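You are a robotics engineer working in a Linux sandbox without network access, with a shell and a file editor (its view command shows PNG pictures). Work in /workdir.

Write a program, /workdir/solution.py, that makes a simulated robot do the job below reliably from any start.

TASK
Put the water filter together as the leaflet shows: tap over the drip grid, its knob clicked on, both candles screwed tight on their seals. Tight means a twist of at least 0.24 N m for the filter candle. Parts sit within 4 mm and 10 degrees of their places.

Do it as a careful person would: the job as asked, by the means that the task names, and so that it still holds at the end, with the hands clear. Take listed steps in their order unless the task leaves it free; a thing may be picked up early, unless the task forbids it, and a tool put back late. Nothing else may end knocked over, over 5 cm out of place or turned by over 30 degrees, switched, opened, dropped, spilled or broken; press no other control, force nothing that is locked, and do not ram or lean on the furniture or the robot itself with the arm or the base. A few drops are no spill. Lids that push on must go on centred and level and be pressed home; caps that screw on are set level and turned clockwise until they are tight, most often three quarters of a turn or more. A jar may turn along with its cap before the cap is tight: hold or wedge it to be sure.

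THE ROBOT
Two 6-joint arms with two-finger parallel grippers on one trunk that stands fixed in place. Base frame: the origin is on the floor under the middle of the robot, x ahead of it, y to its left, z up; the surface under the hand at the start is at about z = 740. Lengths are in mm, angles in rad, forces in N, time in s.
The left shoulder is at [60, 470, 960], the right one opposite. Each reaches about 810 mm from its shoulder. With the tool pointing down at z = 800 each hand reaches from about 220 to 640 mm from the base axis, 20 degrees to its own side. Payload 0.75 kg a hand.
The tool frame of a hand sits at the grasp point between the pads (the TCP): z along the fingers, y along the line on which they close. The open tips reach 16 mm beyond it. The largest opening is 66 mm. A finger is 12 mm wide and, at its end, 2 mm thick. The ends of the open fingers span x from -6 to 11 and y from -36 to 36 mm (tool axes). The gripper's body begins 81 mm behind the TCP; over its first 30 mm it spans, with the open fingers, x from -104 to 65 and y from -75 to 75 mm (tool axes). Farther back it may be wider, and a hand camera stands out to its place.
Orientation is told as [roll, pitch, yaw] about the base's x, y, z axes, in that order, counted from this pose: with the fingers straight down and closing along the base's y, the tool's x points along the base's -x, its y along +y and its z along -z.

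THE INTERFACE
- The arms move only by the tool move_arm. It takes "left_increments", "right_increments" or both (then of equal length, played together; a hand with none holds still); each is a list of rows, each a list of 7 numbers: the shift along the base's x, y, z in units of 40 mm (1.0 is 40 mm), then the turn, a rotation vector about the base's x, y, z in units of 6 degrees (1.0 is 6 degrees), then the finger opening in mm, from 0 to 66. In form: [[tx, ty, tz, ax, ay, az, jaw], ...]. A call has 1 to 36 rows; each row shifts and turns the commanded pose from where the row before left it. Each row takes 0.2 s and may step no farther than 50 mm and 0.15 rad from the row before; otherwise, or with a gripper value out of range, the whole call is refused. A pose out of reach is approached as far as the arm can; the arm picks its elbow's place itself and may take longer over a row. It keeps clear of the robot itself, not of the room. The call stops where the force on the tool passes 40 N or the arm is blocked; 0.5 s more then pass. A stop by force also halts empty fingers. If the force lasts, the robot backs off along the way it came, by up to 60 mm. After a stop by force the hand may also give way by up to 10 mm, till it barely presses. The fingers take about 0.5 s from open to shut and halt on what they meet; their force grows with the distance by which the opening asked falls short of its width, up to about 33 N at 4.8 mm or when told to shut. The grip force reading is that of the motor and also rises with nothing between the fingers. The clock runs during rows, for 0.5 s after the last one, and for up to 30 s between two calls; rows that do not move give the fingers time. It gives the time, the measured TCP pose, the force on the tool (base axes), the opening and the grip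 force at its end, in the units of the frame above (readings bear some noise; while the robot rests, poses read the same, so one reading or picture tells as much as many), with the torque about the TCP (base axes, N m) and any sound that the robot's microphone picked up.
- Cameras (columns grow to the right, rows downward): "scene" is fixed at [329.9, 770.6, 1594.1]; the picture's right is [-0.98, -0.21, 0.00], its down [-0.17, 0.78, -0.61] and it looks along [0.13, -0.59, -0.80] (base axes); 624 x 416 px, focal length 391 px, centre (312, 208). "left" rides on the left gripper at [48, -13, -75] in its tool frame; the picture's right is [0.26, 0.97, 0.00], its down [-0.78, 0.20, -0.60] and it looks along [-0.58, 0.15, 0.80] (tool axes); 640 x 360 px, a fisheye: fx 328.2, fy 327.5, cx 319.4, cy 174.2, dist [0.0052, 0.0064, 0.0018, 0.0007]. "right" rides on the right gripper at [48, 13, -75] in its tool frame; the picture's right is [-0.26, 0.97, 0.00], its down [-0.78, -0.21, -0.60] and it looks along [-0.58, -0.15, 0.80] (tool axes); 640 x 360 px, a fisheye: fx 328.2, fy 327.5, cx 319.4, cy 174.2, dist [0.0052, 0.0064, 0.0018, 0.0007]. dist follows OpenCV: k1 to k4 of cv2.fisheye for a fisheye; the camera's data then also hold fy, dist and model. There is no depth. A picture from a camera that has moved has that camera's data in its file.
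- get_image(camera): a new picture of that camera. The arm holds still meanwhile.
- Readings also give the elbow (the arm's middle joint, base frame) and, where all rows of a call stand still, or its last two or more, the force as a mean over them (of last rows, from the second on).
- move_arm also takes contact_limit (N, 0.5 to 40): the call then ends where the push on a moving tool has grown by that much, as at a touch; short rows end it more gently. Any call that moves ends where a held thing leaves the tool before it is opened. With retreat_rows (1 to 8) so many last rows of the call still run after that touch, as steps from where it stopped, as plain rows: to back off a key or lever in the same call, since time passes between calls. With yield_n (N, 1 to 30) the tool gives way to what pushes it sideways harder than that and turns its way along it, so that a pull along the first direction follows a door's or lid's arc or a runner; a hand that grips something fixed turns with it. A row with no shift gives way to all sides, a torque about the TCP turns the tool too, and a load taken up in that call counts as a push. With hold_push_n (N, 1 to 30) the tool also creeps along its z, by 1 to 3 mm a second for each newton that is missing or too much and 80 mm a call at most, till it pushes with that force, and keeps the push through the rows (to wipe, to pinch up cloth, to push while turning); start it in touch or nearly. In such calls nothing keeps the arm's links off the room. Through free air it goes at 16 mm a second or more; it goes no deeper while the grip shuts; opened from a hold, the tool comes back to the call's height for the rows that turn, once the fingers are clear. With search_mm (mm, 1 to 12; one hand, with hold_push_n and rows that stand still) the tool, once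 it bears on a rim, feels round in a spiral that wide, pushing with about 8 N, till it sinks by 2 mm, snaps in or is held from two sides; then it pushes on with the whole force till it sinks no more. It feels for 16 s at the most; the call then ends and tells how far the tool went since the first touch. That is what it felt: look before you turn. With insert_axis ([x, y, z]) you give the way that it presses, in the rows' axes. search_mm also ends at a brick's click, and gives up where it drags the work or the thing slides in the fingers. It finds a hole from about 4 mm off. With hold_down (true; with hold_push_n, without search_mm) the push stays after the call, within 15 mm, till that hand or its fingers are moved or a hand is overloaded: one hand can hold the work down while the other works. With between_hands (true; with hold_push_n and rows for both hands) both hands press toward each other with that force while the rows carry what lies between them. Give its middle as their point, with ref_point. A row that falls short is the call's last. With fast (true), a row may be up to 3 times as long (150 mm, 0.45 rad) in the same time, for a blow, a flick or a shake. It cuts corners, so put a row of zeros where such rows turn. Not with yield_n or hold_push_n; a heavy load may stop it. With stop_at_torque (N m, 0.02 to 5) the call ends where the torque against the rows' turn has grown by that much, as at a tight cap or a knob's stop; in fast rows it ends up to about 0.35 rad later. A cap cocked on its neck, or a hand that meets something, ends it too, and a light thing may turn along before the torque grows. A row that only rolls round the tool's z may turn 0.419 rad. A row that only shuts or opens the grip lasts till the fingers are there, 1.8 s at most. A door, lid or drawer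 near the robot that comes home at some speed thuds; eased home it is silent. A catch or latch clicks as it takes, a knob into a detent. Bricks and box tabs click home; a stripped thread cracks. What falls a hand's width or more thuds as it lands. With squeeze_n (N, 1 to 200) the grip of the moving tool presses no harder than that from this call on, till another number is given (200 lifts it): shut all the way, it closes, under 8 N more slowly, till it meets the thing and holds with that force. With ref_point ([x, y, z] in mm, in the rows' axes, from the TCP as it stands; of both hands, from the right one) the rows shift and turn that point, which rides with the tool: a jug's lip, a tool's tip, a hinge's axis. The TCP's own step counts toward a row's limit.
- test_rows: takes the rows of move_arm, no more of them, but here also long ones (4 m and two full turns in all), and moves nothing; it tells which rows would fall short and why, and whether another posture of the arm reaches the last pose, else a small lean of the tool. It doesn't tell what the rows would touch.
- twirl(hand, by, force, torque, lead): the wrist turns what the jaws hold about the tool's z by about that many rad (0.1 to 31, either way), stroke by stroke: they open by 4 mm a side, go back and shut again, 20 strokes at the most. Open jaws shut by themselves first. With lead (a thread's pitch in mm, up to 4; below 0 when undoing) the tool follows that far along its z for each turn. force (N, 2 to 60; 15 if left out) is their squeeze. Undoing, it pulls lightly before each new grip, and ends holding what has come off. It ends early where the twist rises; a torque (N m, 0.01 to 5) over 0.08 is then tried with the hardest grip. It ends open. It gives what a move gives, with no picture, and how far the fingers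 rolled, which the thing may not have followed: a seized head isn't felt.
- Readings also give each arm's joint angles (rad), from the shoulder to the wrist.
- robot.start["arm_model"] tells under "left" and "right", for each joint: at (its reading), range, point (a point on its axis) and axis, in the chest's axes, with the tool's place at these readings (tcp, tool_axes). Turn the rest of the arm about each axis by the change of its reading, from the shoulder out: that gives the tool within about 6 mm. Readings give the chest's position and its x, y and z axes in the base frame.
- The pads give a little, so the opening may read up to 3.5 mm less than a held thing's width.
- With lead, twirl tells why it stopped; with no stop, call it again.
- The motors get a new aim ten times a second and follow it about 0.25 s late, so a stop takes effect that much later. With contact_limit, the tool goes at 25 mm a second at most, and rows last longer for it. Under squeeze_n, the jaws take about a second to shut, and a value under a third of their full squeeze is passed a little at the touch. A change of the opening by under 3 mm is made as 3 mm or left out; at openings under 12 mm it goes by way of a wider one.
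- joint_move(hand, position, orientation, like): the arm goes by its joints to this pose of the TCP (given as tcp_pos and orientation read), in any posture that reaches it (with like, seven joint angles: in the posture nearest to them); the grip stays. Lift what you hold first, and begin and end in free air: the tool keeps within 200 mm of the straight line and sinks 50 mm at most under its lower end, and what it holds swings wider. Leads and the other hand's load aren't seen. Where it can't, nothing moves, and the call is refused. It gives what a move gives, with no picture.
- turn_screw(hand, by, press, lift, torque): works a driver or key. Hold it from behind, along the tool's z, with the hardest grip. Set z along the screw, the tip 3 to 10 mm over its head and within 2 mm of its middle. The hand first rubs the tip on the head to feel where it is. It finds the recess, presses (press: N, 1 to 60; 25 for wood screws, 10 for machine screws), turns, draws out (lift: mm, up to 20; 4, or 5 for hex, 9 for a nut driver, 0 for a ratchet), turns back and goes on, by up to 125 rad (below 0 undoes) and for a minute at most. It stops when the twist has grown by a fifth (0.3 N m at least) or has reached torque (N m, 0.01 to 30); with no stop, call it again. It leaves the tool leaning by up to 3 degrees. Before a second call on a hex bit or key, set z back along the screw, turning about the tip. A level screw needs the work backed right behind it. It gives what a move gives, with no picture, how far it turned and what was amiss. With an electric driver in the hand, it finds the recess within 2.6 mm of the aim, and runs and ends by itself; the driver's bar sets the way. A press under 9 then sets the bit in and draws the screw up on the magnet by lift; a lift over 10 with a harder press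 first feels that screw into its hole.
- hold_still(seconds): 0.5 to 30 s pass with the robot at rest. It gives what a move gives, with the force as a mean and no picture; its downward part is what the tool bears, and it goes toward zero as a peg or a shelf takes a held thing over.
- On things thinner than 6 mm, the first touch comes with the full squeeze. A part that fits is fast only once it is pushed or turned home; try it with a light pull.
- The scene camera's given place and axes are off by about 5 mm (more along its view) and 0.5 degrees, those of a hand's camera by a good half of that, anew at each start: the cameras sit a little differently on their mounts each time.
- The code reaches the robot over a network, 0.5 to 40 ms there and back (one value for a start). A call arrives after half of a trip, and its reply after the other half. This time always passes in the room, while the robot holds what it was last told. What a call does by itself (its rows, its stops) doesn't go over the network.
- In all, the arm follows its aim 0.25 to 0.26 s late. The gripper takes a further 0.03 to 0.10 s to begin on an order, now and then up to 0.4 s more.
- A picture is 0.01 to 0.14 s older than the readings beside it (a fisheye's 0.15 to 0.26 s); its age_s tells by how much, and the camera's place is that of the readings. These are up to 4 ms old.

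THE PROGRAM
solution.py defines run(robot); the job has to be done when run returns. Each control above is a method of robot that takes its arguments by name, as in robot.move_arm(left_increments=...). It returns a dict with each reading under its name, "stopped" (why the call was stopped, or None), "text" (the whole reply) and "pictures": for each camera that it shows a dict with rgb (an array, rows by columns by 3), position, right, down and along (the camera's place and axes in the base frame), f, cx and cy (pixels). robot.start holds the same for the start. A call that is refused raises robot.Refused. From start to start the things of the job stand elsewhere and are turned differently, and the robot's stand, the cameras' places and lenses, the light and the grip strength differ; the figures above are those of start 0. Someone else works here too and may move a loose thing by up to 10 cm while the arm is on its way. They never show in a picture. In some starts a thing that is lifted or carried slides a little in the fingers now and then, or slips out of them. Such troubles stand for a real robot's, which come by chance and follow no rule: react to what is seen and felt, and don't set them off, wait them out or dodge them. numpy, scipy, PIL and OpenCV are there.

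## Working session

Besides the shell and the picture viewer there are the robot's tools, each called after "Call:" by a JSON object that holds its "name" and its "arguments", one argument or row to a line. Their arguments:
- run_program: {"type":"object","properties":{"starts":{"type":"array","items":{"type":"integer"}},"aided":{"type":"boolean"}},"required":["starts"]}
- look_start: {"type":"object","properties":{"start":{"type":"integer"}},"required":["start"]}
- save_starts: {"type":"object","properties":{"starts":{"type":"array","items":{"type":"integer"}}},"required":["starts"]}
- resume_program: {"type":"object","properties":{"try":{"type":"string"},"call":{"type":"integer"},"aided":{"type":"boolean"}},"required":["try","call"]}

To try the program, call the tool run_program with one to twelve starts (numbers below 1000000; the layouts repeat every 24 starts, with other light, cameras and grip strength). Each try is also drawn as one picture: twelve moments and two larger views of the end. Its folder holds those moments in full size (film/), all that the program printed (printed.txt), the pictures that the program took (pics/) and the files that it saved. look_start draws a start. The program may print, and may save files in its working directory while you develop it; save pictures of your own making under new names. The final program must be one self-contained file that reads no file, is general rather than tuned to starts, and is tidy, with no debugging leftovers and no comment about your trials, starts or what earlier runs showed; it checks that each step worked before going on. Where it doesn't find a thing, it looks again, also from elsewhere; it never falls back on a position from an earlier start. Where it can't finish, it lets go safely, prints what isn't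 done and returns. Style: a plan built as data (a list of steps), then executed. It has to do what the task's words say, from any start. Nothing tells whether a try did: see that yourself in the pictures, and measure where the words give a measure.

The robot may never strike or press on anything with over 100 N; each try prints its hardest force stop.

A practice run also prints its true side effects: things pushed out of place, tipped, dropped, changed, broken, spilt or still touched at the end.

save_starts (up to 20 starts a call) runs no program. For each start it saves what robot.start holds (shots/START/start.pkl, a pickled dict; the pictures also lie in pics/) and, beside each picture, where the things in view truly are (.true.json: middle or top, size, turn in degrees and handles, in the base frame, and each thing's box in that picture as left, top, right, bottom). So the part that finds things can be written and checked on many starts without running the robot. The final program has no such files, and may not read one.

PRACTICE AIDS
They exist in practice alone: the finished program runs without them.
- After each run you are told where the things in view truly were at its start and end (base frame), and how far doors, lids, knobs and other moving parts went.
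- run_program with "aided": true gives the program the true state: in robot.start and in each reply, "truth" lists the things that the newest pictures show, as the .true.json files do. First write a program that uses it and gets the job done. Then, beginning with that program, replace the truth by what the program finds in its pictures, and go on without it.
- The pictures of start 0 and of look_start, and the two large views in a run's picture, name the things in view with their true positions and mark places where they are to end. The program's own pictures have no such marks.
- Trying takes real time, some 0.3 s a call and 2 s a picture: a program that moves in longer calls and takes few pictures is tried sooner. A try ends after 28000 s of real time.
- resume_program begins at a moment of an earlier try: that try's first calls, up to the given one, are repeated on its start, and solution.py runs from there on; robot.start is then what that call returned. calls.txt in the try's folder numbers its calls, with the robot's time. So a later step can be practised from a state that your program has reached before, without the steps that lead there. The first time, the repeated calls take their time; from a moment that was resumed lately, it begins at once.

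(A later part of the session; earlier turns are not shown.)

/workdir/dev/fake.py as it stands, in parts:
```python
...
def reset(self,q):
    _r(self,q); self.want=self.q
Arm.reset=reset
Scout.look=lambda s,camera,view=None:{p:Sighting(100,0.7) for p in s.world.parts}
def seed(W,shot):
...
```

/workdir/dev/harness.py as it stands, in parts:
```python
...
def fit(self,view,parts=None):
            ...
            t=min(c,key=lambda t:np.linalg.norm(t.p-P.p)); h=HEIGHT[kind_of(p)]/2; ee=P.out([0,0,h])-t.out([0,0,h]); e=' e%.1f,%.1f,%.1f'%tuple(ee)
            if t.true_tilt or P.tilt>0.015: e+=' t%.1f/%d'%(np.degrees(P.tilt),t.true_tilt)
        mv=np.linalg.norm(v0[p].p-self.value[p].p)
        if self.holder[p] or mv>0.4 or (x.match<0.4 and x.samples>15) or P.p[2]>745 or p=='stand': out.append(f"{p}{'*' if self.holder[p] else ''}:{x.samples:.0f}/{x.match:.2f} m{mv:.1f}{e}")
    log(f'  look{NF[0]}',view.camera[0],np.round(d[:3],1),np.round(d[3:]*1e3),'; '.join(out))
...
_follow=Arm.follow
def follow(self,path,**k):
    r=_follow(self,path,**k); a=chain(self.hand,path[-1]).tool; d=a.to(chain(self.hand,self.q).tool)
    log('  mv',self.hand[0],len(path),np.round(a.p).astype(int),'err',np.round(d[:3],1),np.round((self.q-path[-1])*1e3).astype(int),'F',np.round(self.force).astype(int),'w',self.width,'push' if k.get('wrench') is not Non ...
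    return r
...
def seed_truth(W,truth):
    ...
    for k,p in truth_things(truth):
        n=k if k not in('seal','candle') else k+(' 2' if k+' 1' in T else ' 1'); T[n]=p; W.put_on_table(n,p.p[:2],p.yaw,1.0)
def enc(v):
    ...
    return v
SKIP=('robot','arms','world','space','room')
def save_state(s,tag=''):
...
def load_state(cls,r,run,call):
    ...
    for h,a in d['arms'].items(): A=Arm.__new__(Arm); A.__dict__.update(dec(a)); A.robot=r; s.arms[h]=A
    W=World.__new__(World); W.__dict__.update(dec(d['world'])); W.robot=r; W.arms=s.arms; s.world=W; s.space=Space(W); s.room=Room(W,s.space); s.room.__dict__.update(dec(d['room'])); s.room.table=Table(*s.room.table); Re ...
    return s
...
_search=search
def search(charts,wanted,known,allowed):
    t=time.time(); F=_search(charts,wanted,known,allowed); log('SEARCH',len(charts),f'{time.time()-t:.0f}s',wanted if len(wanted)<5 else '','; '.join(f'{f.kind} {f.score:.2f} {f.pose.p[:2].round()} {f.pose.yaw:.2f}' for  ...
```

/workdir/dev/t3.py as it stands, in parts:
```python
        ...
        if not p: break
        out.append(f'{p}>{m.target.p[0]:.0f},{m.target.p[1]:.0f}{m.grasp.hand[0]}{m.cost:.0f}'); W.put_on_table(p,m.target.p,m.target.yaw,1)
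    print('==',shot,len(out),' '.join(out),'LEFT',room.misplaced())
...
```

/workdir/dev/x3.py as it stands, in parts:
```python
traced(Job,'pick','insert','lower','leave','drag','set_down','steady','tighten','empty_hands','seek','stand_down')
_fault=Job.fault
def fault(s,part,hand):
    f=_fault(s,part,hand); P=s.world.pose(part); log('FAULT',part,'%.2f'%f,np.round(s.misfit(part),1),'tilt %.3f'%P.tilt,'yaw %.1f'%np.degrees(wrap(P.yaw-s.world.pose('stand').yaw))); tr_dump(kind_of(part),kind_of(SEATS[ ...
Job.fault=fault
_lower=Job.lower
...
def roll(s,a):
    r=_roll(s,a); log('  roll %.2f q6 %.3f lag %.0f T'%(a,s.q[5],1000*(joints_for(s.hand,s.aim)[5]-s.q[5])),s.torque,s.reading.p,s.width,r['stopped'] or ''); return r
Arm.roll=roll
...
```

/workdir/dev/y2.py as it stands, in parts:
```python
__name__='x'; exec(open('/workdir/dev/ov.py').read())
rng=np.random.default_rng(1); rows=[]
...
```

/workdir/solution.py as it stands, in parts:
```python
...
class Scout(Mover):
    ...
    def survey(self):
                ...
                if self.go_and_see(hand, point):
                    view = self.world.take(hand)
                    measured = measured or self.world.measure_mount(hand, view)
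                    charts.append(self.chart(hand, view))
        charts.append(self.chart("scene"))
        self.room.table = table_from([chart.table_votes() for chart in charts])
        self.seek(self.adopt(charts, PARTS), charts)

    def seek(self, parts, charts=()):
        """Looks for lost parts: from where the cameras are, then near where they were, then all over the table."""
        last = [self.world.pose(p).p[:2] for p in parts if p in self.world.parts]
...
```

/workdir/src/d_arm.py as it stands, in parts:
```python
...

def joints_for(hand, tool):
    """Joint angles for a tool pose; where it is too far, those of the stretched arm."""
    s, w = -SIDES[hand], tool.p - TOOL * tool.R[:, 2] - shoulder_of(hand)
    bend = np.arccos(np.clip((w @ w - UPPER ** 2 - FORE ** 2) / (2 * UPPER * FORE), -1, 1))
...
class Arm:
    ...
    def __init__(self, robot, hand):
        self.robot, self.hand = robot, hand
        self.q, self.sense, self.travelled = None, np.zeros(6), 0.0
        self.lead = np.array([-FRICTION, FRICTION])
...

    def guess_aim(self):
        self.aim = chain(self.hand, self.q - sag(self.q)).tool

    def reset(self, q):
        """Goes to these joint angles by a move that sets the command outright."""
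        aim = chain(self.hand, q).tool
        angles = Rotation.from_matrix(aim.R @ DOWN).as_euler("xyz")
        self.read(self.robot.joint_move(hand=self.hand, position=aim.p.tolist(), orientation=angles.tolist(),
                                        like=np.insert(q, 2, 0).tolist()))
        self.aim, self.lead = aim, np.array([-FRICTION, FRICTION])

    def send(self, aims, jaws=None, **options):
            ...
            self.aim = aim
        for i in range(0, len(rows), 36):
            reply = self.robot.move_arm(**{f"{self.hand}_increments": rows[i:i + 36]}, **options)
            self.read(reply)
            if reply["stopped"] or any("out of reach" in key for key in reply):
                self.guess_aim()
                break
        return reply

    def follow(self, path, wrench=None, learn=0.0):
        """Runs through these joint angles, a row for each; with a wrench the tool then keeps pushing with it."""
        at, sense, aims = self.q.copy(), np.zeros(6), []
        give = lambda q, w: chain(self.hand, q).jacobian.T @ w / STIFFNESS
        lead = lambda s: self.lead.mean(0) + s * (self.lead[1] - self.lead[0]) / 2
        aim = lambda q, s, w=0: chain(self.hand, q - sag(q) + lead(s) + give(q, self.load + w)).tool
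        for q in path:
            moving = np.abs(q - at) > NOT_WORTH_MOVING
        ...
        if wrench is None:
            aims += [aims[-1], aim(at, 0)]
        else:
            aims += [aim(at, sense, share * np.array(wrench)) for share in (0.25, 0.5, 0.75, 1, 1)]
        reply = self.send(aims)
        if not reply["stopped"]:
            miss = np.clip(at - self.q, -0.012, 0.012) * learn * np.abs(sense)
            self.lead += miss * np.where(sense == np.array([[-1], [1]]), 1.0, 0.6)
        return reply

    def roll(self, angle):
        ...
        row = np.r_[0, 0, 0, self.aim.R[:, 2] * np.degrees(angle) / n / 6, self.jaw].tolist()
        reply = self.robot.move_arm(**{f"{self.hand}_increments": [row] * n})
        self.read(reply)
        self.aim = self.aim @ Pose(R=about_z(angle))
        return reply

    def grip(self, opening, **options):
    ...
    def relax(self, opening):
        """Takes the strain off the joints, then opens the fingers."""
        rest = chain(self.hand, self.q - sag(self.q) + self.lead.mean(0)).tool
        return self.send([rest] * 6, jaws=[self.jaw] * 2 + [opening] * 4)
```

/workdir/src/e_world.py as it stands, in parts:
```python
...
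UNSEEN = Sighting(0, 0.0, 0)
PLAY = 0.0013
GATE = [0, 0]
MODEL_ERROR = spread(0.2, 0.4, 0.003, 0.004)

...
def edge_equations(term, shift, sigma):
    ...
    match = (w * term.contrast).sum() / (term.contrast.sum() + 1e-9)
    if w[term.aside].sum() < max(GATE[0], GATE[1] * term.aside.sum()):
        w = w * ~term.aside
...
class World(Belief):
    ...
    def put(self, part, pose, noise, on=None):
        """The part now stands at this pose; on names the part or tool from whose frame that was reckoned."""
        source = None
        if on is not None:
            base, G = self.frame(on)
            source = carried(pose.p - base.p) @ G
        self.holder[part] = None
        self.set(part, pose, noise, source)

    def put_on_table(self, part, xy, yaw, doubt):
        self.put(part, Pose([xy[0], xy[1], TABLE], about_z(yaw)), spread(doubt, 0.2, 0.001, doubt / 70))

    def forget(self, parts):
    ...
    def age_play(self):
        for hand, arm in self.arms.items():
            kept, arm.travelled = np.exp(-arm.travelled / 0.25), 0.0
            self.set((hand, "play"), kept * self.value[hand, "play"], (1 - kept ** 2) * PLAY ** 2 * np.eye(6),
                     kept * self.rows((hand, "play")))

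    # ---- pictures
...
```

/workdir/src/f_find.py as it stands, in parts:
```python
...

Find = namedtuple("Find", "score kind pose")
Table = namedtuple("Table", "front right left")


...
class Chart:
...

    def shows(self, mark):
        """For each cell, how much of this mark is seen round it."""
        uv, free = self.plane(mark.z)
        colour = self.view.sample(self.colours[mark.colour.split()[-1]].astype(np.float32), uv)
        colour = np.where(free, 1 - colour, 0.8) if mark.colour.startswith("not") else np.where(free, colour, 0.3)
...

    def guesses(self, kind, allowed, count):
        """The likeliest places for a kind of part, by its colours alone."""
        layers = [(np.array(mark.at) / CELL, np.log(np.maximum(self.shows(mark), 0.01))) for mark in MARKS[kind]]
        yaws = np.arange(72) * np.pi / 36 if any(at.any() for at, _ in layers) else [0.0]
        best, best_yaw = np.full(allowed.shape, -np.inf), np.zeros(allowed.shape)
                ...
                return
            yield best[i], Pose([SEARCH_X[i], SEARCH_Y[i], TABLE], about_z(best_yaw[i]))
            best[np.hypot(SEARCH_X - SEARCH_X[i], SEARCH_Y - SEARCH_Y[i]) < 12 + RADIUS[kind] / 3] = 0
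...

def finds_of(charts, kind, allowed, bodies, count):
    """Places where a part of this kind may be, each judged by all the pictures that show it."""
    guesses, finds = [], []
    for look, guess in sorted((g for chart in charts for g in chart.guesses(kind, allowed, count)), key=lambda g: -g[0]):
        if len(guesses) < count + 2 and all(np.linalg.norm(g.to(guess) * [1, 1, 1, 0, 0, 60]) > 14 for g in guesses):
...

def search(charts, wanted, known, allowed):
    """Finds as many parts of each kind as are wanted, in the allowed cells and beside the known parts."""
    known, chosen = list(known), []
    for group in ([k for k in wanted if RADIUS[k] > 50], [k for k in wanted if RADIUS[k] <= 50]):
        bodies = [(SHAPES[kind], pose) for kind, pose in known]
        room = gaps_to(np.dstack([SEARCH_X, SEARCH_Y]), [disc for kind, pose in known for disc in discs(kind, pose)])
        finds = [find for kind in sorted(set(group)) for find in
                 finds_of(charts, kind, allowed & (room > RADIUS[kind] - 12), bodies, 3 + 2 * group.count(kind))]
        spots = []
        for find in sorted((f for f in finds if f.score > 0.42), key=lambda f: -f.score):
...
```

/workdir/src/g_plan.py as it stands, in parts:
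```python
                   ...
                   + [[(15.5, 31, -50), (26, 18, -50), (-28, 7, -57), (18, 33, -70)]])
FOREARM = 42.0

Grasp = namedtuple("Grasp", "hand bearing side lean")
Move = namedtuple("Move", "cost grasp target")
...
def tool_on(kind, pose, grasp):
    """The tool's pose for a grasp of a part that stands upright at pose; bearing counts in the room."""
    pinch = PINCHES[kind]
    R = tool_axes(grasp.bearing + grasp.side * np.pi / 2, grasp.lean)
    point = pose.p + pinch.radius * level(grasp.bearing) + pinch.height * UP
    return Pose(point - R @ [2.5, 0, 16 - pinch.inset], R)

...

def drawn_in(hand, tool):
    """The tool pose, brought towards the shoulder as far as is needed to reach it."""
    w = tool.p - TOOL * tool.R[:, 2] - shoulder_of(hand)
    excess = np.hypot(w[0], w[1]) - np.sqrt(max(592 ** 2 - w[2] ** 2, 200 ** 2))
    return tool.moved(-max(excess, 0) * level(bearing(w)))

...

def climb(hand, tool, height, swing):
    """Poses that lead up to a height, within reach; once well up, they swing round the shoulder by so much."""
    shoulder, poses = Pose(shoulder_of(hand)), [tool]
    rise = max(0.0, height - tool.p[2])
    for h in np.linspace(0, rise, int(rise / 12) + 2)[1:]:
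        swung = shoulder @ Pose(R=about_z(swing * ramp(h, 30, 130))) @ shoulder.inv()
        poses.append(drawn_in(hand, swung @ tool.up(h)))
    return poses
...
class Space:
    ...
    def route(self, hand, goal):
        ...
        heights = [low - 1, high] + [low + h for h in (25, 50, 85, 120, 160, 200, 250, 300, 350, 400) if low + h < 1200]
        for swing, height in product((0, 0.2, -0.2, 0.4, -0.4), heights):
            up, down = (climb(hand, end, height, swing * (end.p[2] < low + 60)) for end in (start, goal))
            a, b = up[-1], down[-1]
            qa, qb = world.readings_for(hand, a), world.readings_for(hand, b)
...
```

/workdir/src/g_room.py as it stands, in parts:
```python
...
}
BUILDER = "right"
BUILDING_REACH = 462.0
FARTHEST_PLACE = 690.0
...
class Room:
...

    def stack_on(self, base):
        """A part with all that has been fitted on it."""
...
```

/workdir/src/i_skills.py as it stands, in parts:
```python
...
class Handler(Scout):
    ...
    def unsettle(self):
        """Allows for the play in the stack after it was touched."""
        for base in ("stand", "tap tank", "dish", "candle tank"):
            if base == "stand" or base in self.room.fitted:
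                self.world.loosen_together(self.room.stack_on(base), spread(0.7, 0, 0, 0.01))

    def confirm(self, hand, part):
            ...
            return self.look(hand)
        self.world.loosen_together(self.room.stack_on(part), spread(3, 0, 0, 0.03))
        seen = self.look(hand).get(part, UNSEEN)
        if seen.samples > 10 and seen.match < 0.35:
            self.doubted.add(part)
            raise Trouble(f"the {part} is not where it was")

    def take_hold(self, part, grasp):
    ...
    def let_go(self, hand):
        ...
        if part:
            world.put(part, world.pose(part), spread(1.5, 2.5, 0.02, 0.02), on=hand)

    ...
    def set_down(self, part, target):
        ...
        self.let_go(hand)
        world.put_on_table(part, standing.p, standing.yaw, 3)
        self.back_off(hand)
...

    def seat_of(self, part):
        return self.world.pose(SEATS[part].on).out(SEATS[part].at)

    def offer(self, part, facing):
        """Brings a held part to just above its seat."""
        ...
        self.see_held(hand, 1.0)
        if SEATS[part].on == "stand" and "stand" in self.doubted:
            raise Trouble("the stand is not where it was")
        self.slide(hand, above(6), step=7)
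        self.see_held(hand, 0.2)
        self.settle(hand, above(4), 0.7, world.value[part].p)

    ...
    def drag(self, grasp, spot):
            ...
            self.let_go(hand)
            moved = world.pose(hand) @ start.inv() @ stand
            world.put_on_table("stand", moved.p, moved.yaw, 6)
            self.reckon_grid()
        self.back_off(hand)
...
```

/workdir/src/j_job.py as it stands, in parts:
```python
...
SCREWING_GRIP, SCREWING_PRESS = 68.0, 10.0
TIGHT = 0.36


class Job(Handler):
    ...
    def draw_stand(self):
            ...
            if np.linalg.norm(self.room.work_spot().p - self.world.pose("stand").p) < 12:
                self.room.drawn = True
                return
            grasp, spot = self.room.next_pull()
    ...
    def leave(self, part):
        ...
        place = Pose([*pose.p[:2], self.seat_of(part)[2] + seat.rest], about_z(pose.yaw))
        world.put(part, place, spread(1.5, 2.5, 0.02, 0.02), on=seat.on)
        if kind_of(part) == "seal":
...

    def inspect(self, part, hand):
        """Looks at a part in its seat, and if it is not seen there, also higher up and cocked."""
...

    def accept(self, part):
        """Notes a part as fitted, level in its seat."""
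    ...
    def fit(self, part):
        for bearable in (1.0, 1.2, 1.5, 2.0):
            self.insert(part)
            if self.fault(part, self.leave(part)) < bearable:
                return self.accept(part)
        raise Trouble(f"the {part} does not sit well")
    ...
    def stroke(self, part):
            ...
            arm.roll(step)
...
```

```bash
cd /workdir && python3 - <<'E'
def sub(p,*pairs):
    s=open(p).read()
    for a,b in pairs:
        assert s.count(a)==1,(p,a,s.count(a)); s=s.replace(a,b)
    open(p,'w').write(s)
sub('src/e_world.py',("PLAY = 0.0013\nGATE = [0, 0]\n","PLAY = 0.0013\n"),
("max(GATE[0], GATE[1] * term.aside.sum())","max(6, 0.3 * term.aside.sum())"),
('''        """The part now stands at this pose; on names the part or tool from whose frame that was reckoned."""
        source = None
        if on is not None:
            base, G = self.frame(on)
            source = carried(pose.p - base.p) @ G
''','''        """The part now stands at this pose; on names the part or tool from which its place and tilt were reckoned."""
        source = None
        if on is not None:
            base, G = self.frame(on)
            source = np.diag([1, 1, 1, 1, 1, 0]) @ carried(pose.p - base.p) @ G
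'''),
('''    def put_on_table(self, part, xy, yaw, doubt):
        self.put(part, Pose([xy[0], xy[1], TABLE], about_z(yaw)), spread(doubt, 0.2, 0.001, doubt / 70))
''','''    def put_down(self, part, pose, doubt, floor=0.0):
        """The part now stands level below this pose, on the table or on a floor so far above it."""
        unevenness = 2.0 if floor else 0.2
        self.put(part, Pose([*pose.p[:2], TABLE + floor], about_z(pose.yaw)),
                 spread(doubt, unevenness, unevenness ** 2 / 100, doubt / 70))
'''))
sub('src/f_find.py',
('''    def guesses(self, kind, allowed, count):
        """The likeliest places for a kind of part, by its colours alone."""
        layers = [(np.array(mark.at) / CELL, np.log(np.maximum(self.shows(mark), 0.01))) for mark in MARKS[kind]]
''','''    def guesses(self, kind, ground, count):
        """The likeliest places for a kind of part, by its colours alone."""
        floor, allowed = ground
        layers = [(np.array(mark.at) / CELL, np.log(np.maximum(self.shows(mark, floor), 0.01))) for mark in MARKS[kind]]
'''),
('''    def shows(self, mark):
        """For each cell, how much of this mark is seen round it."""
        uv, free = self.plane(mark.z)
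''','''    def shows(self, mark, floor):
        """For each cell, how much of this mark is seen round it."""
        uv, free = self.plane(floor + mark.z)
'''),
("Pose([SEARCH_X[i], SEARCH_Y[i], TABLE], about_z","Pose([SEARCH_X[i], SEARCH_Y[i], TABLE + floor], about_z"),
('''def finds_of(charts, kind, allowed, bodies, count):''','''def finds_of(charts, kind, ground, bodies, count):'''),
("chart.guesses(kind, allowed, count)","chart.guesses(kind, ground, count)"),
('''def search(charts, wanted, known, allowed):
    """Finds as many parts of each kind as are wanted, in the allowed cells and beside the known parts."""
''','''def search(charts, wanted, known, ground):
    """Finds as many parts of each kind as are wanted, upright on this ground and beside the known parts."""
'''),
('''        room = gaps_to(np.dstack([SEARCH_X, SEARCH_Y]), [disc for kind, pose in known for disc in discs(kind, pose)])
        finds = [find for kind in sorted(set(group)) for find in
                 finds_of(charts, kind, allowed & (room > RADIUS[kind] - 12), bodies, 3 + 2 * group.count(kind))]
''','''        taken = [disc for kind, pose in known if pose.p[2] > TABLE + ground.floor - 2 for disc in discs(kind, pose)]
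        room = gaps_to(np.dstack([SEARCH_X, SEARCH_Y]), taken)
        free = lambda kind: Ground(ground.floor, ground.cells & (room > RADIUS[kind] - 12))
        finds = [find for kind in sorted(set(group)) for find in
                 finds_of(charts, kind, free(kind), bodies, 3 + 2 * group.count(kind))]
'''),
('''Find = namedtuple("Find", "score kind pose")
''','''Find = namedtuple("Find", "score kind pose")
Ground = namedtuple("Ground", "floor cells")
'''))
sub('src/d_arm.py',
('''        self.robot, self.hand = robot, hand
''','''        self.robot, self.hand, self.partner = robot, hand, None
'''),
('''    def guess_aim(self):
        self.aim = chain(self.hand, self.q - sag(self.q)).tool

    def reset(self, q):
        """Goes to these joint angles by a move that sets the command outright."""
        aim = chain(self.hand, q).tool
        angles = Rotation.from_matrix(aim.R @ DOWN).as_euler("xyz")
        self.read(self.robot.joint_move(hand=self.hand, position=aim.p.tolist(), orientation=angles.tolist(),
                                        like=np.insert(q, 2, 0).tolist()))
        self.aim, self.lead = aim, np.array([-FRICTION, FRICTION])
''','''    def aim_for(self, q, sense=0, wrench=0):
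        """The command that brings the joints to rest at q, moving in this sense and pushing with this wrench."""
        lead = self.lead.mean(0) + sense * (self.lead[1] - self.lead[0]) / 2
        give = chain(self.hand, q).jacobian.T @ (self.load + wrench) / STIFFNESS
        return chain(self.hand, q - sag(q) + lead + give).tool

    def guess_aim(self):
        self.aim, self.aim_known = self.aim_for(self.q), False

    def reset(self, q):
        """Goes to these joint angles by a move that sets the command outright."""
        self.lead = np.array([-FRICTION, FRICTION])
        self.guess_aim()
        aim = self.aim_for(q)
        angles = Rotation.from_matrix(aim.R @ DOWN).as_euler("xyz")
        self.read(self.robot.joint_move(hand=self.hand, position=aim.p.tolist(), orientation=angles.tolist(),
                                        like=np.insert(q, 2, 0).tolist()))
        self.aim, self.aim_known = aim, True

    def play(self, rows, **options):
        """Runs rows; tells why they were stopped, if they were. A stop changes the commands of both arms."""
        for i in range(0, len(rows), 36):
            reply = self.robot.move_arm(**{f"{self.hand}_increments": rows[i:i + 36]}, **options)
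            self.read(reply)
            if reply["stopped"]:
                self.partner.read(reply)
                self.partner.guess_aim()
            if reply["stopped"] or any("out of reach" in key for key in reply):
                self.guess_aim()
                break
        return reply["stopped"] or ""
'''),
('''        for i in range(0, len(rows), 36):
            reply = self.robot.move_arm(**{f"{self.hand}_increments": rows[i:i + 36]}, **options)
            self.read(reply)
            if reply["stopped"] or any("out of reach" in key for key in reply):
                self.guess_aim()
                break
        return reply

''','''        return self.play(rows, **options)

'''),
('''        at, sense, aims = self.q.copy(), np.zeros(6), []
        give = lambda q, w: chain(self.hand, q).jacobian.T @ w / STIFFNESS
        lead = lambda s: self.lead.mean(0) + s * (self.lead[1] - self.lead[0]) / 2
        aim = lambda q, s, w=0: chain(self.hand, q - sag(q) + lead(s) + give(q, self.load + w)).tool
''','''        at, sense, aims, aim = self.q.copy(), np.zeros(6), [], self.aim_for
'''),
('''            aims += [aims[-1], aim(at, 0)]''','''            aims += [aims[-1], aim(at)]'''),
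('''        reply = self.send(aims)
        if not reply["stopped"]:
''','''        stopped = self.send(aims)
        if not stopped:
'''),
('''1.0, 0.6)
        return reply
''','''1.0, 0.6)
        return stopped
'''),
('''        reply = self.robot.move_arm(**{f"{self.hand}_increments": [row] * n})
        self.read(reply)
        self.aim = self.aim @ Pose(R=about_z(angle))
        return reply
''','''        self.aim = self.aim @ Pose(R=about_z(angle))
        return self.play([row] * n)
'''),
('''        rest = chain(self.hand, self.q - sag(self.q) + self.lead.mean(0)).tool
        return self.send([rest] * 6, jaws=[self.jaw] * 2 + [opening] * 4)
''','''        return self.send([self.aim_for(self.q)] * 6, jaws=[self.jaw] * 2 + [opening] * 4)
'''))
sub('src/g_plan.py',
('''    point = pose.p + pinch.radius * level(grasp.bearing) + pinch.height * UP
''','''    point = pose.out(pinch.radius * level(grasp.bearing - pose.yaw) + pinch.height * UP)
'''),
('''"""The tool's pose for a grasp of a part that stands upright at pose; bearing counts in the room."""''',
 '''"""The tool's pose for a grasp of a part that stands at pose; bearing counts in the room."""'''),
('''def drawn_in(hand, tool):
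    """The tool pose, brought towards the shoulder as far as is needed to reach it."""
    w = tool.p - TOOL * tool.R[:, 2] - shoulder_of(hand)
    excess = np.hypot(w[0], w[1]) - np.sqrt(max(592 ** 2 - w[2] ** 2, 200 ** 2))
''','''def drawn_in(hand, tool, reach=FULL_REACH):
    """The tool pose, brought towards the shoulder until the wrist is within this reach."""
    w = wrist_from_shoulder(hand, tool)
    excess = np.hypot(w[0], w[1]) - np.sqrt(max(reach ** 2 - w[2] ** 2, 200 ** 2))
'''),
('''def climb(hand, tool, height, swing):
    """Poses that lead up to a height, within reach; once well up, they swing round the shoulder by so much."""
    shoulder, poses = Pose(shoulder_of(hand)), [tool]
    rise = max(0.0, height - tool.p[2])
''','''def climb(hand, tool, height, swing, reach):
    """Poses that lead up to a height, within reach; once well up, they swing round the shoulder by so much."""
    shoulder, poses = Pose(shoulder_of(hand)), [tool]
    rise, reach = max(0.0, height - tool.p[2]), np.clip(np.linalg.norm(wrist_from_shoulder(hand, tool)), reach, FULL_REACH)
'''),
("poses.append(drawn_in(hand, swung @ tool.up(h)))","poses.append(drawn_in(hand, swung @ tool.up(h), reach))"),
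('''        for swing, height in product((0, 0.2, -0.2, 0.4, -0.4), heights):
            up, down = (climb(hand, end, height, swing * (end.p[2] < low + 60)) for end in (start, goal))
''','''        manners = [(0, EASY_REACH)] + [(swing, FULL_REACH) for swing in (0, 0.2, -0.2, 0.4, -0.4)]
        for (swing, reach), height in product(manners, heights):
            up, down = (climb(hand, end, height, swing * (end.p[2] < low + 60), reach) for end in (start, goal))
'''),
("FOREARM = 42.0\n","FOREARM = 42.0\nEASY_REACH, FULL_REACH = 568.0, 592.0\n"))
sub('src/d_arm.py',
('''def joints_for(hand, tool):''','''def wrist_from_shoulder(hand, tool):
    return tool.p - TOOL * tool.R[:, 2] - shoulder_of(hand)


def joints_for(hand, tool):'''),
("s, w = -SIDES[hand], tool.p - TOOL * tool.R[:, 2] - shoulder_of(hand)","s, w = -SIDES[hand], wrist_from_shoulder(hand, tool)"))
sub('src/g_room.py',
('''BUILDER = "right"
''','''FLOORS = {"stand": 59.0, "tap tank": 4.0, "dish": 12.3, "candle tank": 11.0}
BUILDER = "right"
'''),
('''    def stack_on(self, base):''','''    def vessels(self):
        """The stand and the vessels that are stacked on it, from the bottom up."""
        return [part for part in FLOORS if part == "stand" or part in self.fitted]

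    def stack_on(self, base):'''))
E
cat > src/h_moves.py <<'E'


# ---------------------------------------------------------------- moving the hands

STRETCHED_ELBOW = 1.05


class Mover:
    """Moves the tools to true poses."""

    def __init__(self, robot):
        self.robot = robot
        self.arms = {hand: Arm(robot, hand) for hand in SIDES}
        for hand, arm in self.arms.items():
            arm.partner = self.arms[other_than(hand)]
        self.world = World(robot, self.arms)
        self.space = Space(self.world)

    def rest_pose(self, hand):
        return Pose([330, 470 * SIDES[hand], 1010], tool_axes(0.0))

    def follow(self, hand, path, wrench=None, learn=0.0):
        """Runs through a path, and pushes with the wrench at its end, if need be up to the force limit.

        The friction of a stretched elbow alone can read as that limit; the arm then goes on.
        """
        arm = self.arms[hand]
        for _ in range(3):
            stopped = arm.follow(path, wrench, learn)
            if not stopped or "force" in stopped and wrench is not None:
                return
            path = path[np.abs(np.array(path) - arm.q).max(1).argmin():]
            if "force" not in stopped or min(q[2] for q in path[:5]) > STRETCHED_ELBOW:
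                break
            arm.reset(arm.q)
        raise Trouble(f"the {hand} hand was {stopped}")

    def travel(self, hand, goal):
        step = 28 if self.world.held_by(hand) else 42
        path = [q for leg in self.space.route(hand, goal) for q in paced(hand, leg, step)]
        if path:
            self.follow(hand, path, learn=0.7)

    def slide(self, hand, goal, step=15.0, learn=0.7, wrench=None):
        path = [self.world.readings_for(hand, tool) for tool in line(self.world.pose(hand), goal)]
        self.follow(hand, paced(hand, [self.arms[hand].q] + path[1:], step), wrench, learn)

    def settle(self, hand, goal, tolerance=0.7, point=(0, 0, 10), tries=4):
        """Corrects the tool's pose until a point of it (tool frame) is that near its place."""
        for _ in range(tries):
            tool = self.world.pose(hand)
            miss = goal.out(point) - tool.out(point)
            if np.linalg.norm(miss * [1, 1, 0.5]) < tolerance and np.linalg.norm(tool.to(goal)[3:]) < 0.012:
                return
            self.slide(hand, goal)

    def rests(self, hand):
        return np.linalg.norm(self.world.pose(hand).p - self.rest_pose(hand).p) < 40

    def rest(self, hand):
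        away = not self.rests(hand)
        if away:
            self.travel(hand, self.rest_pose(hand))
        if away or not self.arms[hand].aim_known:
            self.arms[hand].reset(self.world.readings_for(hand, self.rest_pose(hand)))

    def use(self, hand):
        """Gets the other hand out of this one's way."""
        self.rest(other_than(hand))

    def bear(self, hand, weight):
        part = self.world.held_by(hand)
        lever = self.world.pose(part).p - self.world.pose(hand).p if part else np.zeros(3)
        self.arms[hand].load = weight * np.r_[UP, np.cross(lever, UP)]


# ---------------------------------------------------------------- keeping the parts in sight

PARTS = ["stand", *SEATS]
OUTLOOKS = {"left": [(340, 250), (590, 400), (330, 560)], "right": [(340, -20), (570, -170), (330, -360)]}
TABLE_TOP = Ground(0.0, (SEARCH_X > 225) & (SEARCH_X < 800) & (SEARCH_Y > -600) & (SEARCH_Y < 900))


def well_seen(part, seen):
    faces_some_way = any(any(solid.at) for solid in SHAPES[kind_of(part)])
    return seen.samples > 12 and seen.match > 0.35 and (seen.aside > 14 or not faces_some_way)


class Scout(Mover):
    """Finds the parts, and finds them again when they are not where they were."""

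    def __init__(self, robot):
        super().__init__(robot)
        self.room = Room(self.world, self.space)
        self.doubted = set()

    def look(self, camera, view=None):
        """Corrects the belief by a new picture, and notes the parts that it fails to show."""
        seen = self.world.fit(view or self.world.take(camera))
        for part, sighting in seen.items():
            if sighting.samples > 20 and sighting.match < 0.2:
                self.doubted.add(part)
            elif sighting.samples > 10 and sighting.match > 0.45:
                self.doubted.discard(part)
        return seen

    def chart(self, camera, view=None):
        view = view or self.world.take(camera)
        self.look(camera, view)
        return Chart(view)

    def go_and_see(self, hand, point, distance=400.0, heading=None):
        """Turns a hand's camera on a point; tells whether that could be done."""
        tool = self.space.outlook(hand, np.array([*point, TABLE][:3], float), distance, heading)
        if tool is not None:
            self.use(hand)
            self.arms[hand].jaw = 66.0
            self.travel(hand, tool)
        return tool is not None

    def seat_of(self, part):
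        return self.world.pose(SEATS[part].on).out(SEATS[part].at)

    def inspect(self, part, hand, view=None):
        """Looks at a part, and if it is not seen in its seat, also higher up and cocked."""
        view = view or self.world.take(hand)
        seen = self.look(hand, view).get(part, UNSEEN)
        if seen.samples > 12 and seen.match < 0.35 and part in self.room.loose():
            entry = SEATS[part].entry
            self.world.loosen(part, spread(3, entry / 3, min(0.15, 0.4 * entry / RADIUS[kind_of(part)]), 0.03))
            seen = self.look(hand, view).get(part, UNSEEN)
        return seen

    def study(self, part, hand):
        """Looks at a part of the filter from one place after another, until it is clear how it sits and faces."""
        kind, other = kind_of(part), other_than(hand)
        best = self.inspect(part, hand) if RADIUS[kind] < 50 else UNSEEN
        for eye, distance, heading in ((hand, 260, None), (hand, 320, np.pi), (other, 300, np.pi), (other, 330, None)):
            pose = self.world.pose(part)
            middle = pose.out([EXTENT[kind] - RADIUS[kind], 0, 0.7 * HEIGHT[kind]])
            if not well_seen(part, best) and self.go_and_see(eye, middle, distance, heading and pose.yaw + heading):
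                self.world.loosen_together(self.room.stack_on(part), spread(0, 0, 0, 0.04))
                best = max(best, self.inspect(part, eye), key=lambda seen: (well_seen(part, seen), seen.match))
        if best.match < 0.25:
            self.doubted.add(part)
            raise Trouble(f"the {part} is not to be seen in its place")

    def adopt(self, charts, parts, ground=TABLE_TOP):
        """Searches the pictures for these parts and notes those that are found; tells which are not."""
        world, missing = self.world, list(parts)
        known = [(kind_of(p), world.pose(p)) for p in world.parts if p not in parts]
        for find in search(charts, [kind_of(p) for p in parts], known, ground):
            part = next(p for p in missing if kind_of(p) == find.kind)
            missing.remove(part)
            self.doubted.discard(part)
            if part not in world.parts or np.linalg.norm(world.pose(part).to(find.pose) * [1, 1, 0, 0, 0, 100]) > 8:
                world.put_down(part, find.pose, 4, ground.floor)
        world.forget(missing)
        return missing

    def survey(self):
        """Looks over the table with all three cameras, measures how they sit, and finds every part."""
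        for hand, arm in self.arms.items():
            arm.reset(joints_for(hand, self.rest_pose(hand)))
        self.adopt([self.chart("scene")], ["stand", "dish", "lid"])
        charts = []
        for hand, points in OUTLOOKS.items():
            measured = False
            for point in points:
                if self.go_and_see(hand, point):
                    view = self.world.take(hand)
                    measured = measured or self.world.measure_mount(hand, view)
                    charts.append(self.chart(hand, view))
        charts.append(self.chart("scene"))
        self.room.table = table_from([chart.table_votes() for chart in charts])
        self.seek(self.adopt(charts, PARTS), charts)

    def found_in_seat(self, part, hand, view):
        """Tries whether a picture shows a lost part in or on its seat."""
        world, seat = self.world, SEATS[part]
        if seat.on in self.room.vessels():
            place = Pose(self.seat_of(part), about_z(world.value[part].yaw)).up(seat.rest)
            world.put(part, place, spread(2.5, 2.5, 0.02, 0.06), on=seat.on)
            seen = self.inspect(part, hand, view)
            if seen.samples > 20 and seen.match > 0.38:
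                self.study(part, hand)
                self.doubted.discard(part)
                return True
            world.forget([part])
        return False

    def rummage(self, part):
        """Looks whether a lost part has fallen into its seat, the topmost vessel or the tray; tells whether it has."""
        vessel, charts = self.room.vessels()[-1], []
        floor = self.world.pose(vessel).out([0, 0, FLOORS[vessel]])
        tray = self.seat_of("grid") + HEIGHT["grid"] * UP
        grounds = [Ground(middle[2] - TABLE, np.hypot(SEARCH_X - middle[0], SEARCH_Y - middle[1]) < radius)
                   for middle, radius in ((floor, 94 - RADIUS[kind_of(part)]), (tray, 50 - RADIUS[kind_of(part)]))]
        point = (floor + tray) / 2 if part in ("grid", "knob") else floor
        for hand, heading in ((BUILDER, None), (other_than(BUILDER), None), (BUILDER, 0.0)):
            if self.go_and_see(hand, point + 30 * UP, 290, heading):
                charts.append(self.chart(hand))
                if (self.found_in_seat(part, hand, charts[-1].view)
                        or any(ground.cells.any() and not self.adopt(charts, [part], ground) for ground in grounds)):
                    return True
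        return False

    def seek(self, parts, charts=()):
        """Looks for lost parts: near where they were, then all over the table, and in the filter itself."""
        world, charts = self.world, list(charts)
        last = {p: world.pose(p).p[:2] for p in parts if p in world.parts}
        world.forget(parts)
        filter_discs = self.room.covered(["stand"] if "stand" in world.parts else [])
        over_filter = [p for p, point in last.items() if gaps_to(point, filter_discs) < 15]
        parts = [p for p in parts if not (p in over_filter and self.rummage(p))]
        nearer = lambda point: min(SIDES, key=lambda h: np.linalg.norm(shoulder_of(h)[:2] - point))
        stops = [(nearer(last[p]), last[p] - [40, 0], None) for p in parts if p in last]
        stops += [(hand, point, heading) for heading in (None, 1.2, -1.2) for hand in SIDES for point in OUTLOOKS[hand]]
        for hand, point, heading in stops:
            if parts and self.go_and_see(hand, point, 360, heading):
                charts = charts[-5:] + [self.chart(hand), self.chart("scene")]
                parts = self.adopt(charts, parts)
        parts = [p for p in parts if not (filter_discs and p in world.value and self.rummage(p))]
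        if parts:
            raise Trouble(f"the {' and the '.join(parts)} cannot be found")
E
python3 - <<'E'
import os; os.chdir('/workdir')
def sub(p,*pairs):
    s=open(p).read()
    for a,b in pairs:
        assert s.count(a)==1,(p,a,s.count(a)); s=s.replace(a,b)
    open(p,'w').write(s)
sub('src/i_skills.py',
('''        for base in ("stand", "tap tank", "dish", "candle tank"):
            if base == "stand" or base in self.room.fitted:
                self.world.loosen_together(self.room.stack_on(base), spread(0.7, 0, 0, 0.01))
''','''        for base in self.room.vessels():
            self.world.loosen_together(self.room.stack_on(base), spread(0.7, 0, 0, 0.01))
'''),
('''        self.world.loosen_together(self.room.stack_on(part), spread(3, 0, 0, 0.03))
        seen = self.look(hand).get(part, UNSEEN)
        if seen.samples > 10 and seen.match < 0.35:
            self.doubted.add(part)
            raise Trouble(f"the {part} is not where it was")
''','''        view = self.world.take(hand)
        for doubt in (3, 7):
            self.world.loosen_together(self.room.stack_on(part), spread(doubt, 0, 0, 0.03))
            seen = self.look(hand, view).get(part, UNSEEN)
            if seen.samples < 10 or seen.match > 0.35:
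                return
        self.doubted.add(part)
        raise Trouble(f"the {part} is not where it was")
'''),
('''world.put(part, world.pose(part), spread(1.5, 2.5, 0.02, 0.02), on=hand)''','''world.put(part, world.pose(part), spread(1.5, 2.5, 0.02, 0.04), on=hand)'''),
('''        world.put_on_table(part, standing.p, standing.yaw, 3)''','''        world.put_down(part, standing, 3)'''),
('''    def seat_of(self, part):
        return self.world.pose(SEATS[part].on).out(SEATS[part].at)

''',''),
('''        if SEATS[part].on == "stand" and "stand" in self.doubted:
            raise Trouble("the stand is not where it was")
''','''        if SEATS[part].on == "stand" and "stand" in self.doubted:
            if self.look("scene").get("stand", UNSEEN).match < 0.3:
                raise Trouble("the stand is not where it was")
            self.doubted.discard("stand")
'''),
('''            moved = world.pose(hand) @ start.inv() @ stand
            world.put_on_table("stand", moved.p, moved.yaw, 6)
''','''            world.put_down("stand", world.pose(hand) @ start.inv() @ stand, 6)
'''))
s=open('src/j_job.py').read()
a=s.index('    def inspect(self, part, hand):'); b=s.index('    def accept(self, part):')
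s=s[:a]+'''    def fault(self, part):
        """How badly a part sits; below 1 it is well in its seat."""
        world, seat = self.world, SEATS[part]
        pose, (beside, above) = world.pose(part), self.misfit(part)
        askew = min(abs(wrap(pose.yaw - world.pose("stand").yaw - yaw)) for yaw in seat.yaws) if seat.yaws else 0
        return max(beside / 4.5, (above - seat.rest) / 3.5, pose.tilt * RADIUS[kind_of(part)] / 1.6, askew / 0.09)

'''+s[b:]
open('src/j_job.py','w').write(s)
sub('src/j_job.py',
('''                self.room.drawn = True
''','''                self.study("stand", other_than(BUILDER))
                self.room.drawn = True
'''),
('''spread(1.5, 2.5, 0.02, 0.02), on=seat.on)''','''spread(1.5, 2.5, 0.02, 0.04), on=seat.on)'''),
('''            self.insert(part)
            if self.fault(part, self.leave(part)) < bearable:
''','''            if self.fault(part) > 1:
                self.insert(part)
                self.study(part, self.leave(part))
            if self.fault(part) < bearable:
'''),
('''        arm, turned = self.arms[BUILDER], 0.0
        while turned < STROKE - 0.01:
            to_go = self.misfit(part)[1] * 2 * np.pi / PITCH
            step = min(STROKE - turned, max(0.08, 0.4 * (to_go - 1.2)) if to_go < 12 else STROKE)
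            arm.roll(step)
            turned += step
            self.world.value[part] = self.world.value[part].up(-step * PITCH / (2 * np.pi))
            if not self.grips(BUILDER, part):
                raise Trouble(f"the {part} has slipped from the fingers")
            if arm.torque[2] > TIGHT:
                return True
        return False
''','''        arm, turned, twists = self.arms[BUILDER], 0.0, [0.0]
        while turned < STROKE - 0.01:
            to_go = self.misfit(part)[1] * 2 * np.pi / PITCH
            step = max(0.08, 0.4 * (to_go - 1.2)) if to_go < 12 else STROKE
            step = min(STROKE - turned, 0.04 if twists[-1] > RISING else step)
            stopped = arm.roll(step)
            turned += step
            self.world.value[part] = self.world.value[part].up(-step * PITCH / (2 * np.pi))
            if stopped or not self.grips(BUILDER, part):
                raise Trouble(f"the {part} cannot be turned")
            twists.append(arm.torque[2])
            if twists[-1] > TIGHT or min(twists[-3:]) > TIGHT - 0.1:
                return True
        return False
'''),
("TIGHT = 0.36\n","RISING, TIGHT = 0.2, 0.43\n"),
('''        for hand, arm in self.arms.items():
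            part = self.world.held_by(hand)
            if part and not self.grips(hand, part):
                self.world.put_on_table(part, self.world.pose(part).p, self.world.pose(part).yaw, 10)
''','''        for arm in self.arms.values():
            arm.relax(arm.jaw)
        for hand in SIDES:
            part = self.world.held_by(hand)
            if part and not self.grips(hand, part):
                self.world.put_down(part, self.world.pose(part), 10)
'''),
('''    def take_stock(self):
        """Looks over the table, and seeks the loose parts that are not where they were."""
''','''    def take_stock(self):
        """Looks over the table, and seeks the loose parts that are not where they were."""
'''),
('''                if self.room.table:
                    self.take_stock()
''','''                if self.room.table:
                    self.take_stock()
                if trouble and self.room.drawn:
                    self.study(self.room.vessels()[-1], BUILDER)
'''))
E
grep -n "put_on_table" -r src dev | cut -c1-100
```

```text
dev/t.py:9:    W.put_on_table(n,p.p[:2]+rng.normal(size=2)*2+[4,-3],p.yaw,3)
dev/harness.py:56:        n=k if k not in('seal','candle') else k+(' 2' if k+' 1' in T else ' 1'); T
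dev/x1.py:33:        W.put_on_table(part,W.pose(part).p,W.pose(part).yaw,2); W.look(h)
dev/t3.py:10:        out.append(f'{p}>{m.target.p[0]:.0f},{m.target.p[1]:.0f}{m.grasp.hand[0]}{m.cos
dev/fake.py:41:        n=k if k not in('seal','candle') else k+(' 2' if k+' 1' in T else ' 1'); T[n]
```

```bash
cd /workdir && python3 - <<'E'
def sub(p,*pairs):
    s=open(p).read()
    for a,b in pairs:
        assert s.count(a)==1,(p,a,s.count(a)); s=s.replace(a,b)
    open(p,'w').write(s)
sub('src/d_arm.py',('''        self.lead = np.array([-FRICTION, FRICTION])
        self.guess_aim()
        aim = self.aim_for(q)''','''        self.lead = np.array([-FRICTION, FRICTION])
        aim = self.aim_for(q)'''))
sub('src/j_job.py',('''        self.seek(lost)
        if "stand" in lost:
            self.reckon_grid()
''','''        if "stand" in lost:
            self.world.forget(self.room.fitted)
        self.seek(lost)
        if "stand" in lost:
            self.reckon_grid()
'''))
sub('dev/harness.py',
('''def follow(self,path,**k):
    r=_follow(self,path,**k);''','''def follow(self,path,wrench=None,learn=0):
    r=_follow(self,path,wrench,learn);'''),
("'push' if k.get('wrench') is not None else '',r['stopped'] or '')","'push' if wrench is not None else '',r[:70])"),
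("W.put_on_table(n,p.p[:2],p.yaw,1.0)","W.put_down(n,p,1.0)"),
("SKIP=('robot','arms','world','space','room')","SKIP=('robot','arms','world','space','room','partner')"),
("    W=World.__new__(World); W.__dict__","    for h,A in s.arms.items(): A.partner=s.arms[other_than(h)]; A.__dict__.setdefault('aim_known',True)\n    W=World.__new__(World); W.__dict__"),
("{x.samples:.0f}/{x.match:.2f} m{mv:.1f}{e}\")","{x.samples:.0f}/{x.match:.2f}{f'/a{x.aside:.0f}' if x.aside else ''} m{mv:.1f}{e}\")"),
("            if t.true_tilt or","            if p in('stand','tap tank'): e+=' y%.1f'%np.degrees(wrap(P.yaw-t.yaw))\n            if t.true_tilt or"),
('''def search(charts,wanted,known,allowed):
    t=time.time(); F=_search(charts,wanted,known,allowed); log('SEARCH',len(charts),''','''def search(charts,wanted,known,allowed):
    t=time.time(); F=_search(charts,wanted,known,allowed); log('SEARCH',round(allowed.floor),len(charts),'''))
sub('dev/fake.py',("W.put_on_table(n,p.p[:2],p.yaw,1.0)","W.put_down(n,p,1.0)"),("Sighting(100,0.7)","Sighting(100,0.7,30)"),
("def follow(self,path,**k):\n    self.want=path[-1]; return _f(self,path,**k)","def follow(self,path,*a):\n    self.want=path[-1]; return _f(self,path,*a)"),
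("    _r(self,q); self.want=self.q","    _r(self,q); self.want=self.q"))
sub('dev/t3.py',("W.put_on_table(p,m.target.p,m.target.yaw,1)","W.put_down(p,m.target,1)"))
sub('dev/x3.py',
('''traced(Job,'pick','insert','lower','leave','drag','set_down','steady','tighten','empty_hands','seek','stand_down')
_fault=Job.fault
def fault(s,part,hand):
    f=_fault(s,part,hand); P=s.world.pose(part); log(''','''traced(Job,'pick','insert','lower','leave','drag','set_down','steady','tighten','empty_hands','stand_down','rummage','study','found_in_seat')
_seek=Job.seek
def seek(s,parts,charts=()):
    if parts: log('SEEK',parts); tr_dump(*[kind_of(p) for p in parts])
    return _seek(s,parts,charts)
Job.seek=seek
_fault=Job.fault
def fault(s,part):
    f=_fault(s,part); P=s.world.pose(part)
    if f<8: log('''),
("tr_dump(kind_of(part),kind_of(SEATS[part].on)); return f","tr_dump(kind_of(part),kind_of(SEATS[part].on))\n    return f"),
("s.width,r['stopped'] or '')","s.width,r)"))
E
export OMP_NUM_THREADS=1; time (python3 dev/t4.py 0 14 & python3 dev/t4.py 3 8; wait)
```

```text
== 0 13 85 98 117 130 145 157 171 186 202 214 263 275 324 336 338 37
== 3 13 85 98 118 131 146 158 172 187 203 216 265 277 326 338 340 40
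== 8 13 75 88 108 121 136 148 162 177 193 205 254 266 315 327 329 35
== 14 13 143 156 176 189 204 216 230 245 260 272 321 333 382 409 411 80
real	1m59.258s
user	3m11.520s
sys	0m0.765s
```

```bash
cd /workdir && cat > dev/y4.py <<'E'
# phantom test: a part that is not in its seat is tried there; and the same for one that is
__name__='x'; exec(open('/workdir/dev/ov.py').read())
import re
for run in sys.argv[1].split(','):
  L=open(f'/workdir/runs/{run}/dev.txt').read().split('\n'); last=0; marks=[]
  for l in L:
    m=re.search(r'look(\d+) (\w+)',l)
    if m and m[2]!='s': last=int(m[1])
    m=re.search(r'FAULT ([a-z 12]+?) \d+\.\d',l)
    if m: marks.append((m[1],last))
  out=[]
  for part,n in marks:
    order=list(SEATS); nxt=order[order.index(part)+1:][:1]
    for p,real in [(part,1)]+[(q,0) for q in nxt]:
        W,v,d=world_of(run,n); seat=SEATS[p]; yaw=W.pose(p).yaw; W.forget([p]); W.fit(v)
        if not real and p=='tap tank': yaw=W.pose('stand').yaw
        W.put(p,Pose(W.pose(seat.on).out(seat.at),about_z(yaw)).up(seat.rest),spread(2.5,2.5,0.02,0.06),on=seat.on)
        s=W.fit(v).get(p,UNSEEN); s1=s
        if s.samples>12 and s.match<0.35:
            W.loosen(p,spread(3,seat.entry/3,min(0.15,0.4*seat.entry/RADIUS[kind_of(p)]),0.03)); s=W.fit(v).get(p,UNSEEN)
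        out.append(f"{'+' if real else '-'}{p} {s.samples:.0f}/{s.match:.2f}")
  print(run,'; '.join(out),flush=True)
E
export OMP_NUM_THREADS=1; time (python3 dev/y4.py 022_start5,022_start6 & python3 dev/y4.py 022_start7,022_start8,022_start9; wait)
```

```text
022_start5 +grid 133/0.80; -tap tank 205/0.14; +tap tank 363/0.57; -knob 24/0.12; +cage 75/0.77; -dish 283/0.15; +dish 368/0.64; -cartridge 15/0.11; +cartridge 51/0.85; -candle tank 155/0.29; +candle tank 353/0.60; -seal 1 45/0.15; +seal 1 71/0.70; -seal 2 0/0.00; +seal 2 74/0.67; -candle 1 69/0.17; +candle 1 103/0.68; -candle 2 63/0.24; +candle 2 129/0.78; -lid 140/0.36; +lid 149/0.77
022_start7 +grid 137/0.78; -tap tank 211/0.15; +tap tank 361/0.58; -knob 6/0.02; +cage 80/0.66; -dish 282/0.18; +dish 374/0.61; -cartridge 64/0.31; +dish 372/0.60; -cartridge 60/0.22; +cartridge 85/0.66; -candle tank 185/0.35; +candle tank 329/0.64; -seal 1 46/0.12; +seal 1 77/0.71; -seal 2 0/0.00; +seal 2 77/0.66; -candle 1 75/0.15; +candle 1 104/0.71; -candle 2 63/0.21; +candle 2 137/0.73; -lid 107/0.41; +lid 151/0.76
022_start6 +grid 142/0.78; -tap tank 175/0.17; +tap tank 364/0.60; -knob 28/0.16; +cage 129/0.76; -dish 241/0.20; +dish 367/0.63; -cartridge 42/0.24; +cartridge 75/0.69; -candle tank 175/0.35; +candle tank 344/0.61; -seal 1 45/0.11; +seal 1 83/0.73; -seal 2 0/0.00; +seal 2 80/0.65; -candle 1 81/0.17; +candle 1 96/0.71; -candle 2 59/0.16; +candle 2 135/0.73; -lid 119/0.36; +lid 151/0.76
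022_start8 +grid 134/0.78; -tap tank 202/0.16; +tap tank 379/0.62; -knob 39/0.14; +cage 82/0.70; -dish 274/0.16; +dish 370/0.63; -cartridge 61/0.27; +cartridge 71/0.76; -candle tank 176/0.34; +candle tank 346/0.59; -seal 1 43/0.11; +seal 1 79/0.69; -seal 2 0/0.00; +seal 2 76/0.65; -candle 1 61/0.16; +candle 1 104/0.74; -candle 2 52/0.09; +candle 2 137/0.75; -lid 140/0.35; +lid 151/0.77
022_start9 +grid 124/0.79; -tap tank 208/0.14; +tap tank 370/0.57; -knob 32/0.18; +cage 99/0.68; -dish 242/0.20; +dish 362/0.60; -cartridge 47/0.14; +cartridge 42/0.85; -candle tank 159/0.26; +candle tank 354/0.67; -seal 1 47/0.14; +seal 1 82/0.68; -seal 2 0/0.00
real	1m43.818s
user	2m54.940s
sys	0m0.637s
```

```bash
cd /workdir && python3 - <<'E'
def sub(p,*pairs):
    s=open(p).read()
    for a,b in pairs:
        assert s.count(a)==1,(p,a,s.count(a)); s=s.replace(a,b)
    open(p,'w').write(s)
sub('src/h_moves.py',
("return seen.samples > 12 and seen.match > 0.35 and (","return seen.samples > 12 and seen.match > SURE_MATCH and ("),
('''PARTS = ["stand", *SEATS]
''','''PARTS = ["stand", *SEATS]
SURE_MATCH = 0.45
'''),
("sighting.samples > 10 and sighting.match > 0.45:","sighting.samples > 10 and sighting.match > SURE_MATCH:"),
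("if seen.samples > 12 and seen.match < 0.35 and part in","if seen.samples > 12 and seen.match < SURE_MATCH and part in"),
("        if best.match < 0.25:\n","        if best.match < (0.42 if part in self.room.loose() else 0.25):\n"),
("if seen.samples > 20 and seen.match > 0.38:","if seen.samples > 20 and seen.match > SURE_MATCH:"))
E
dev/mk.sh dev/x3.py dev/r.py
```

```text
2265 solution.py
```

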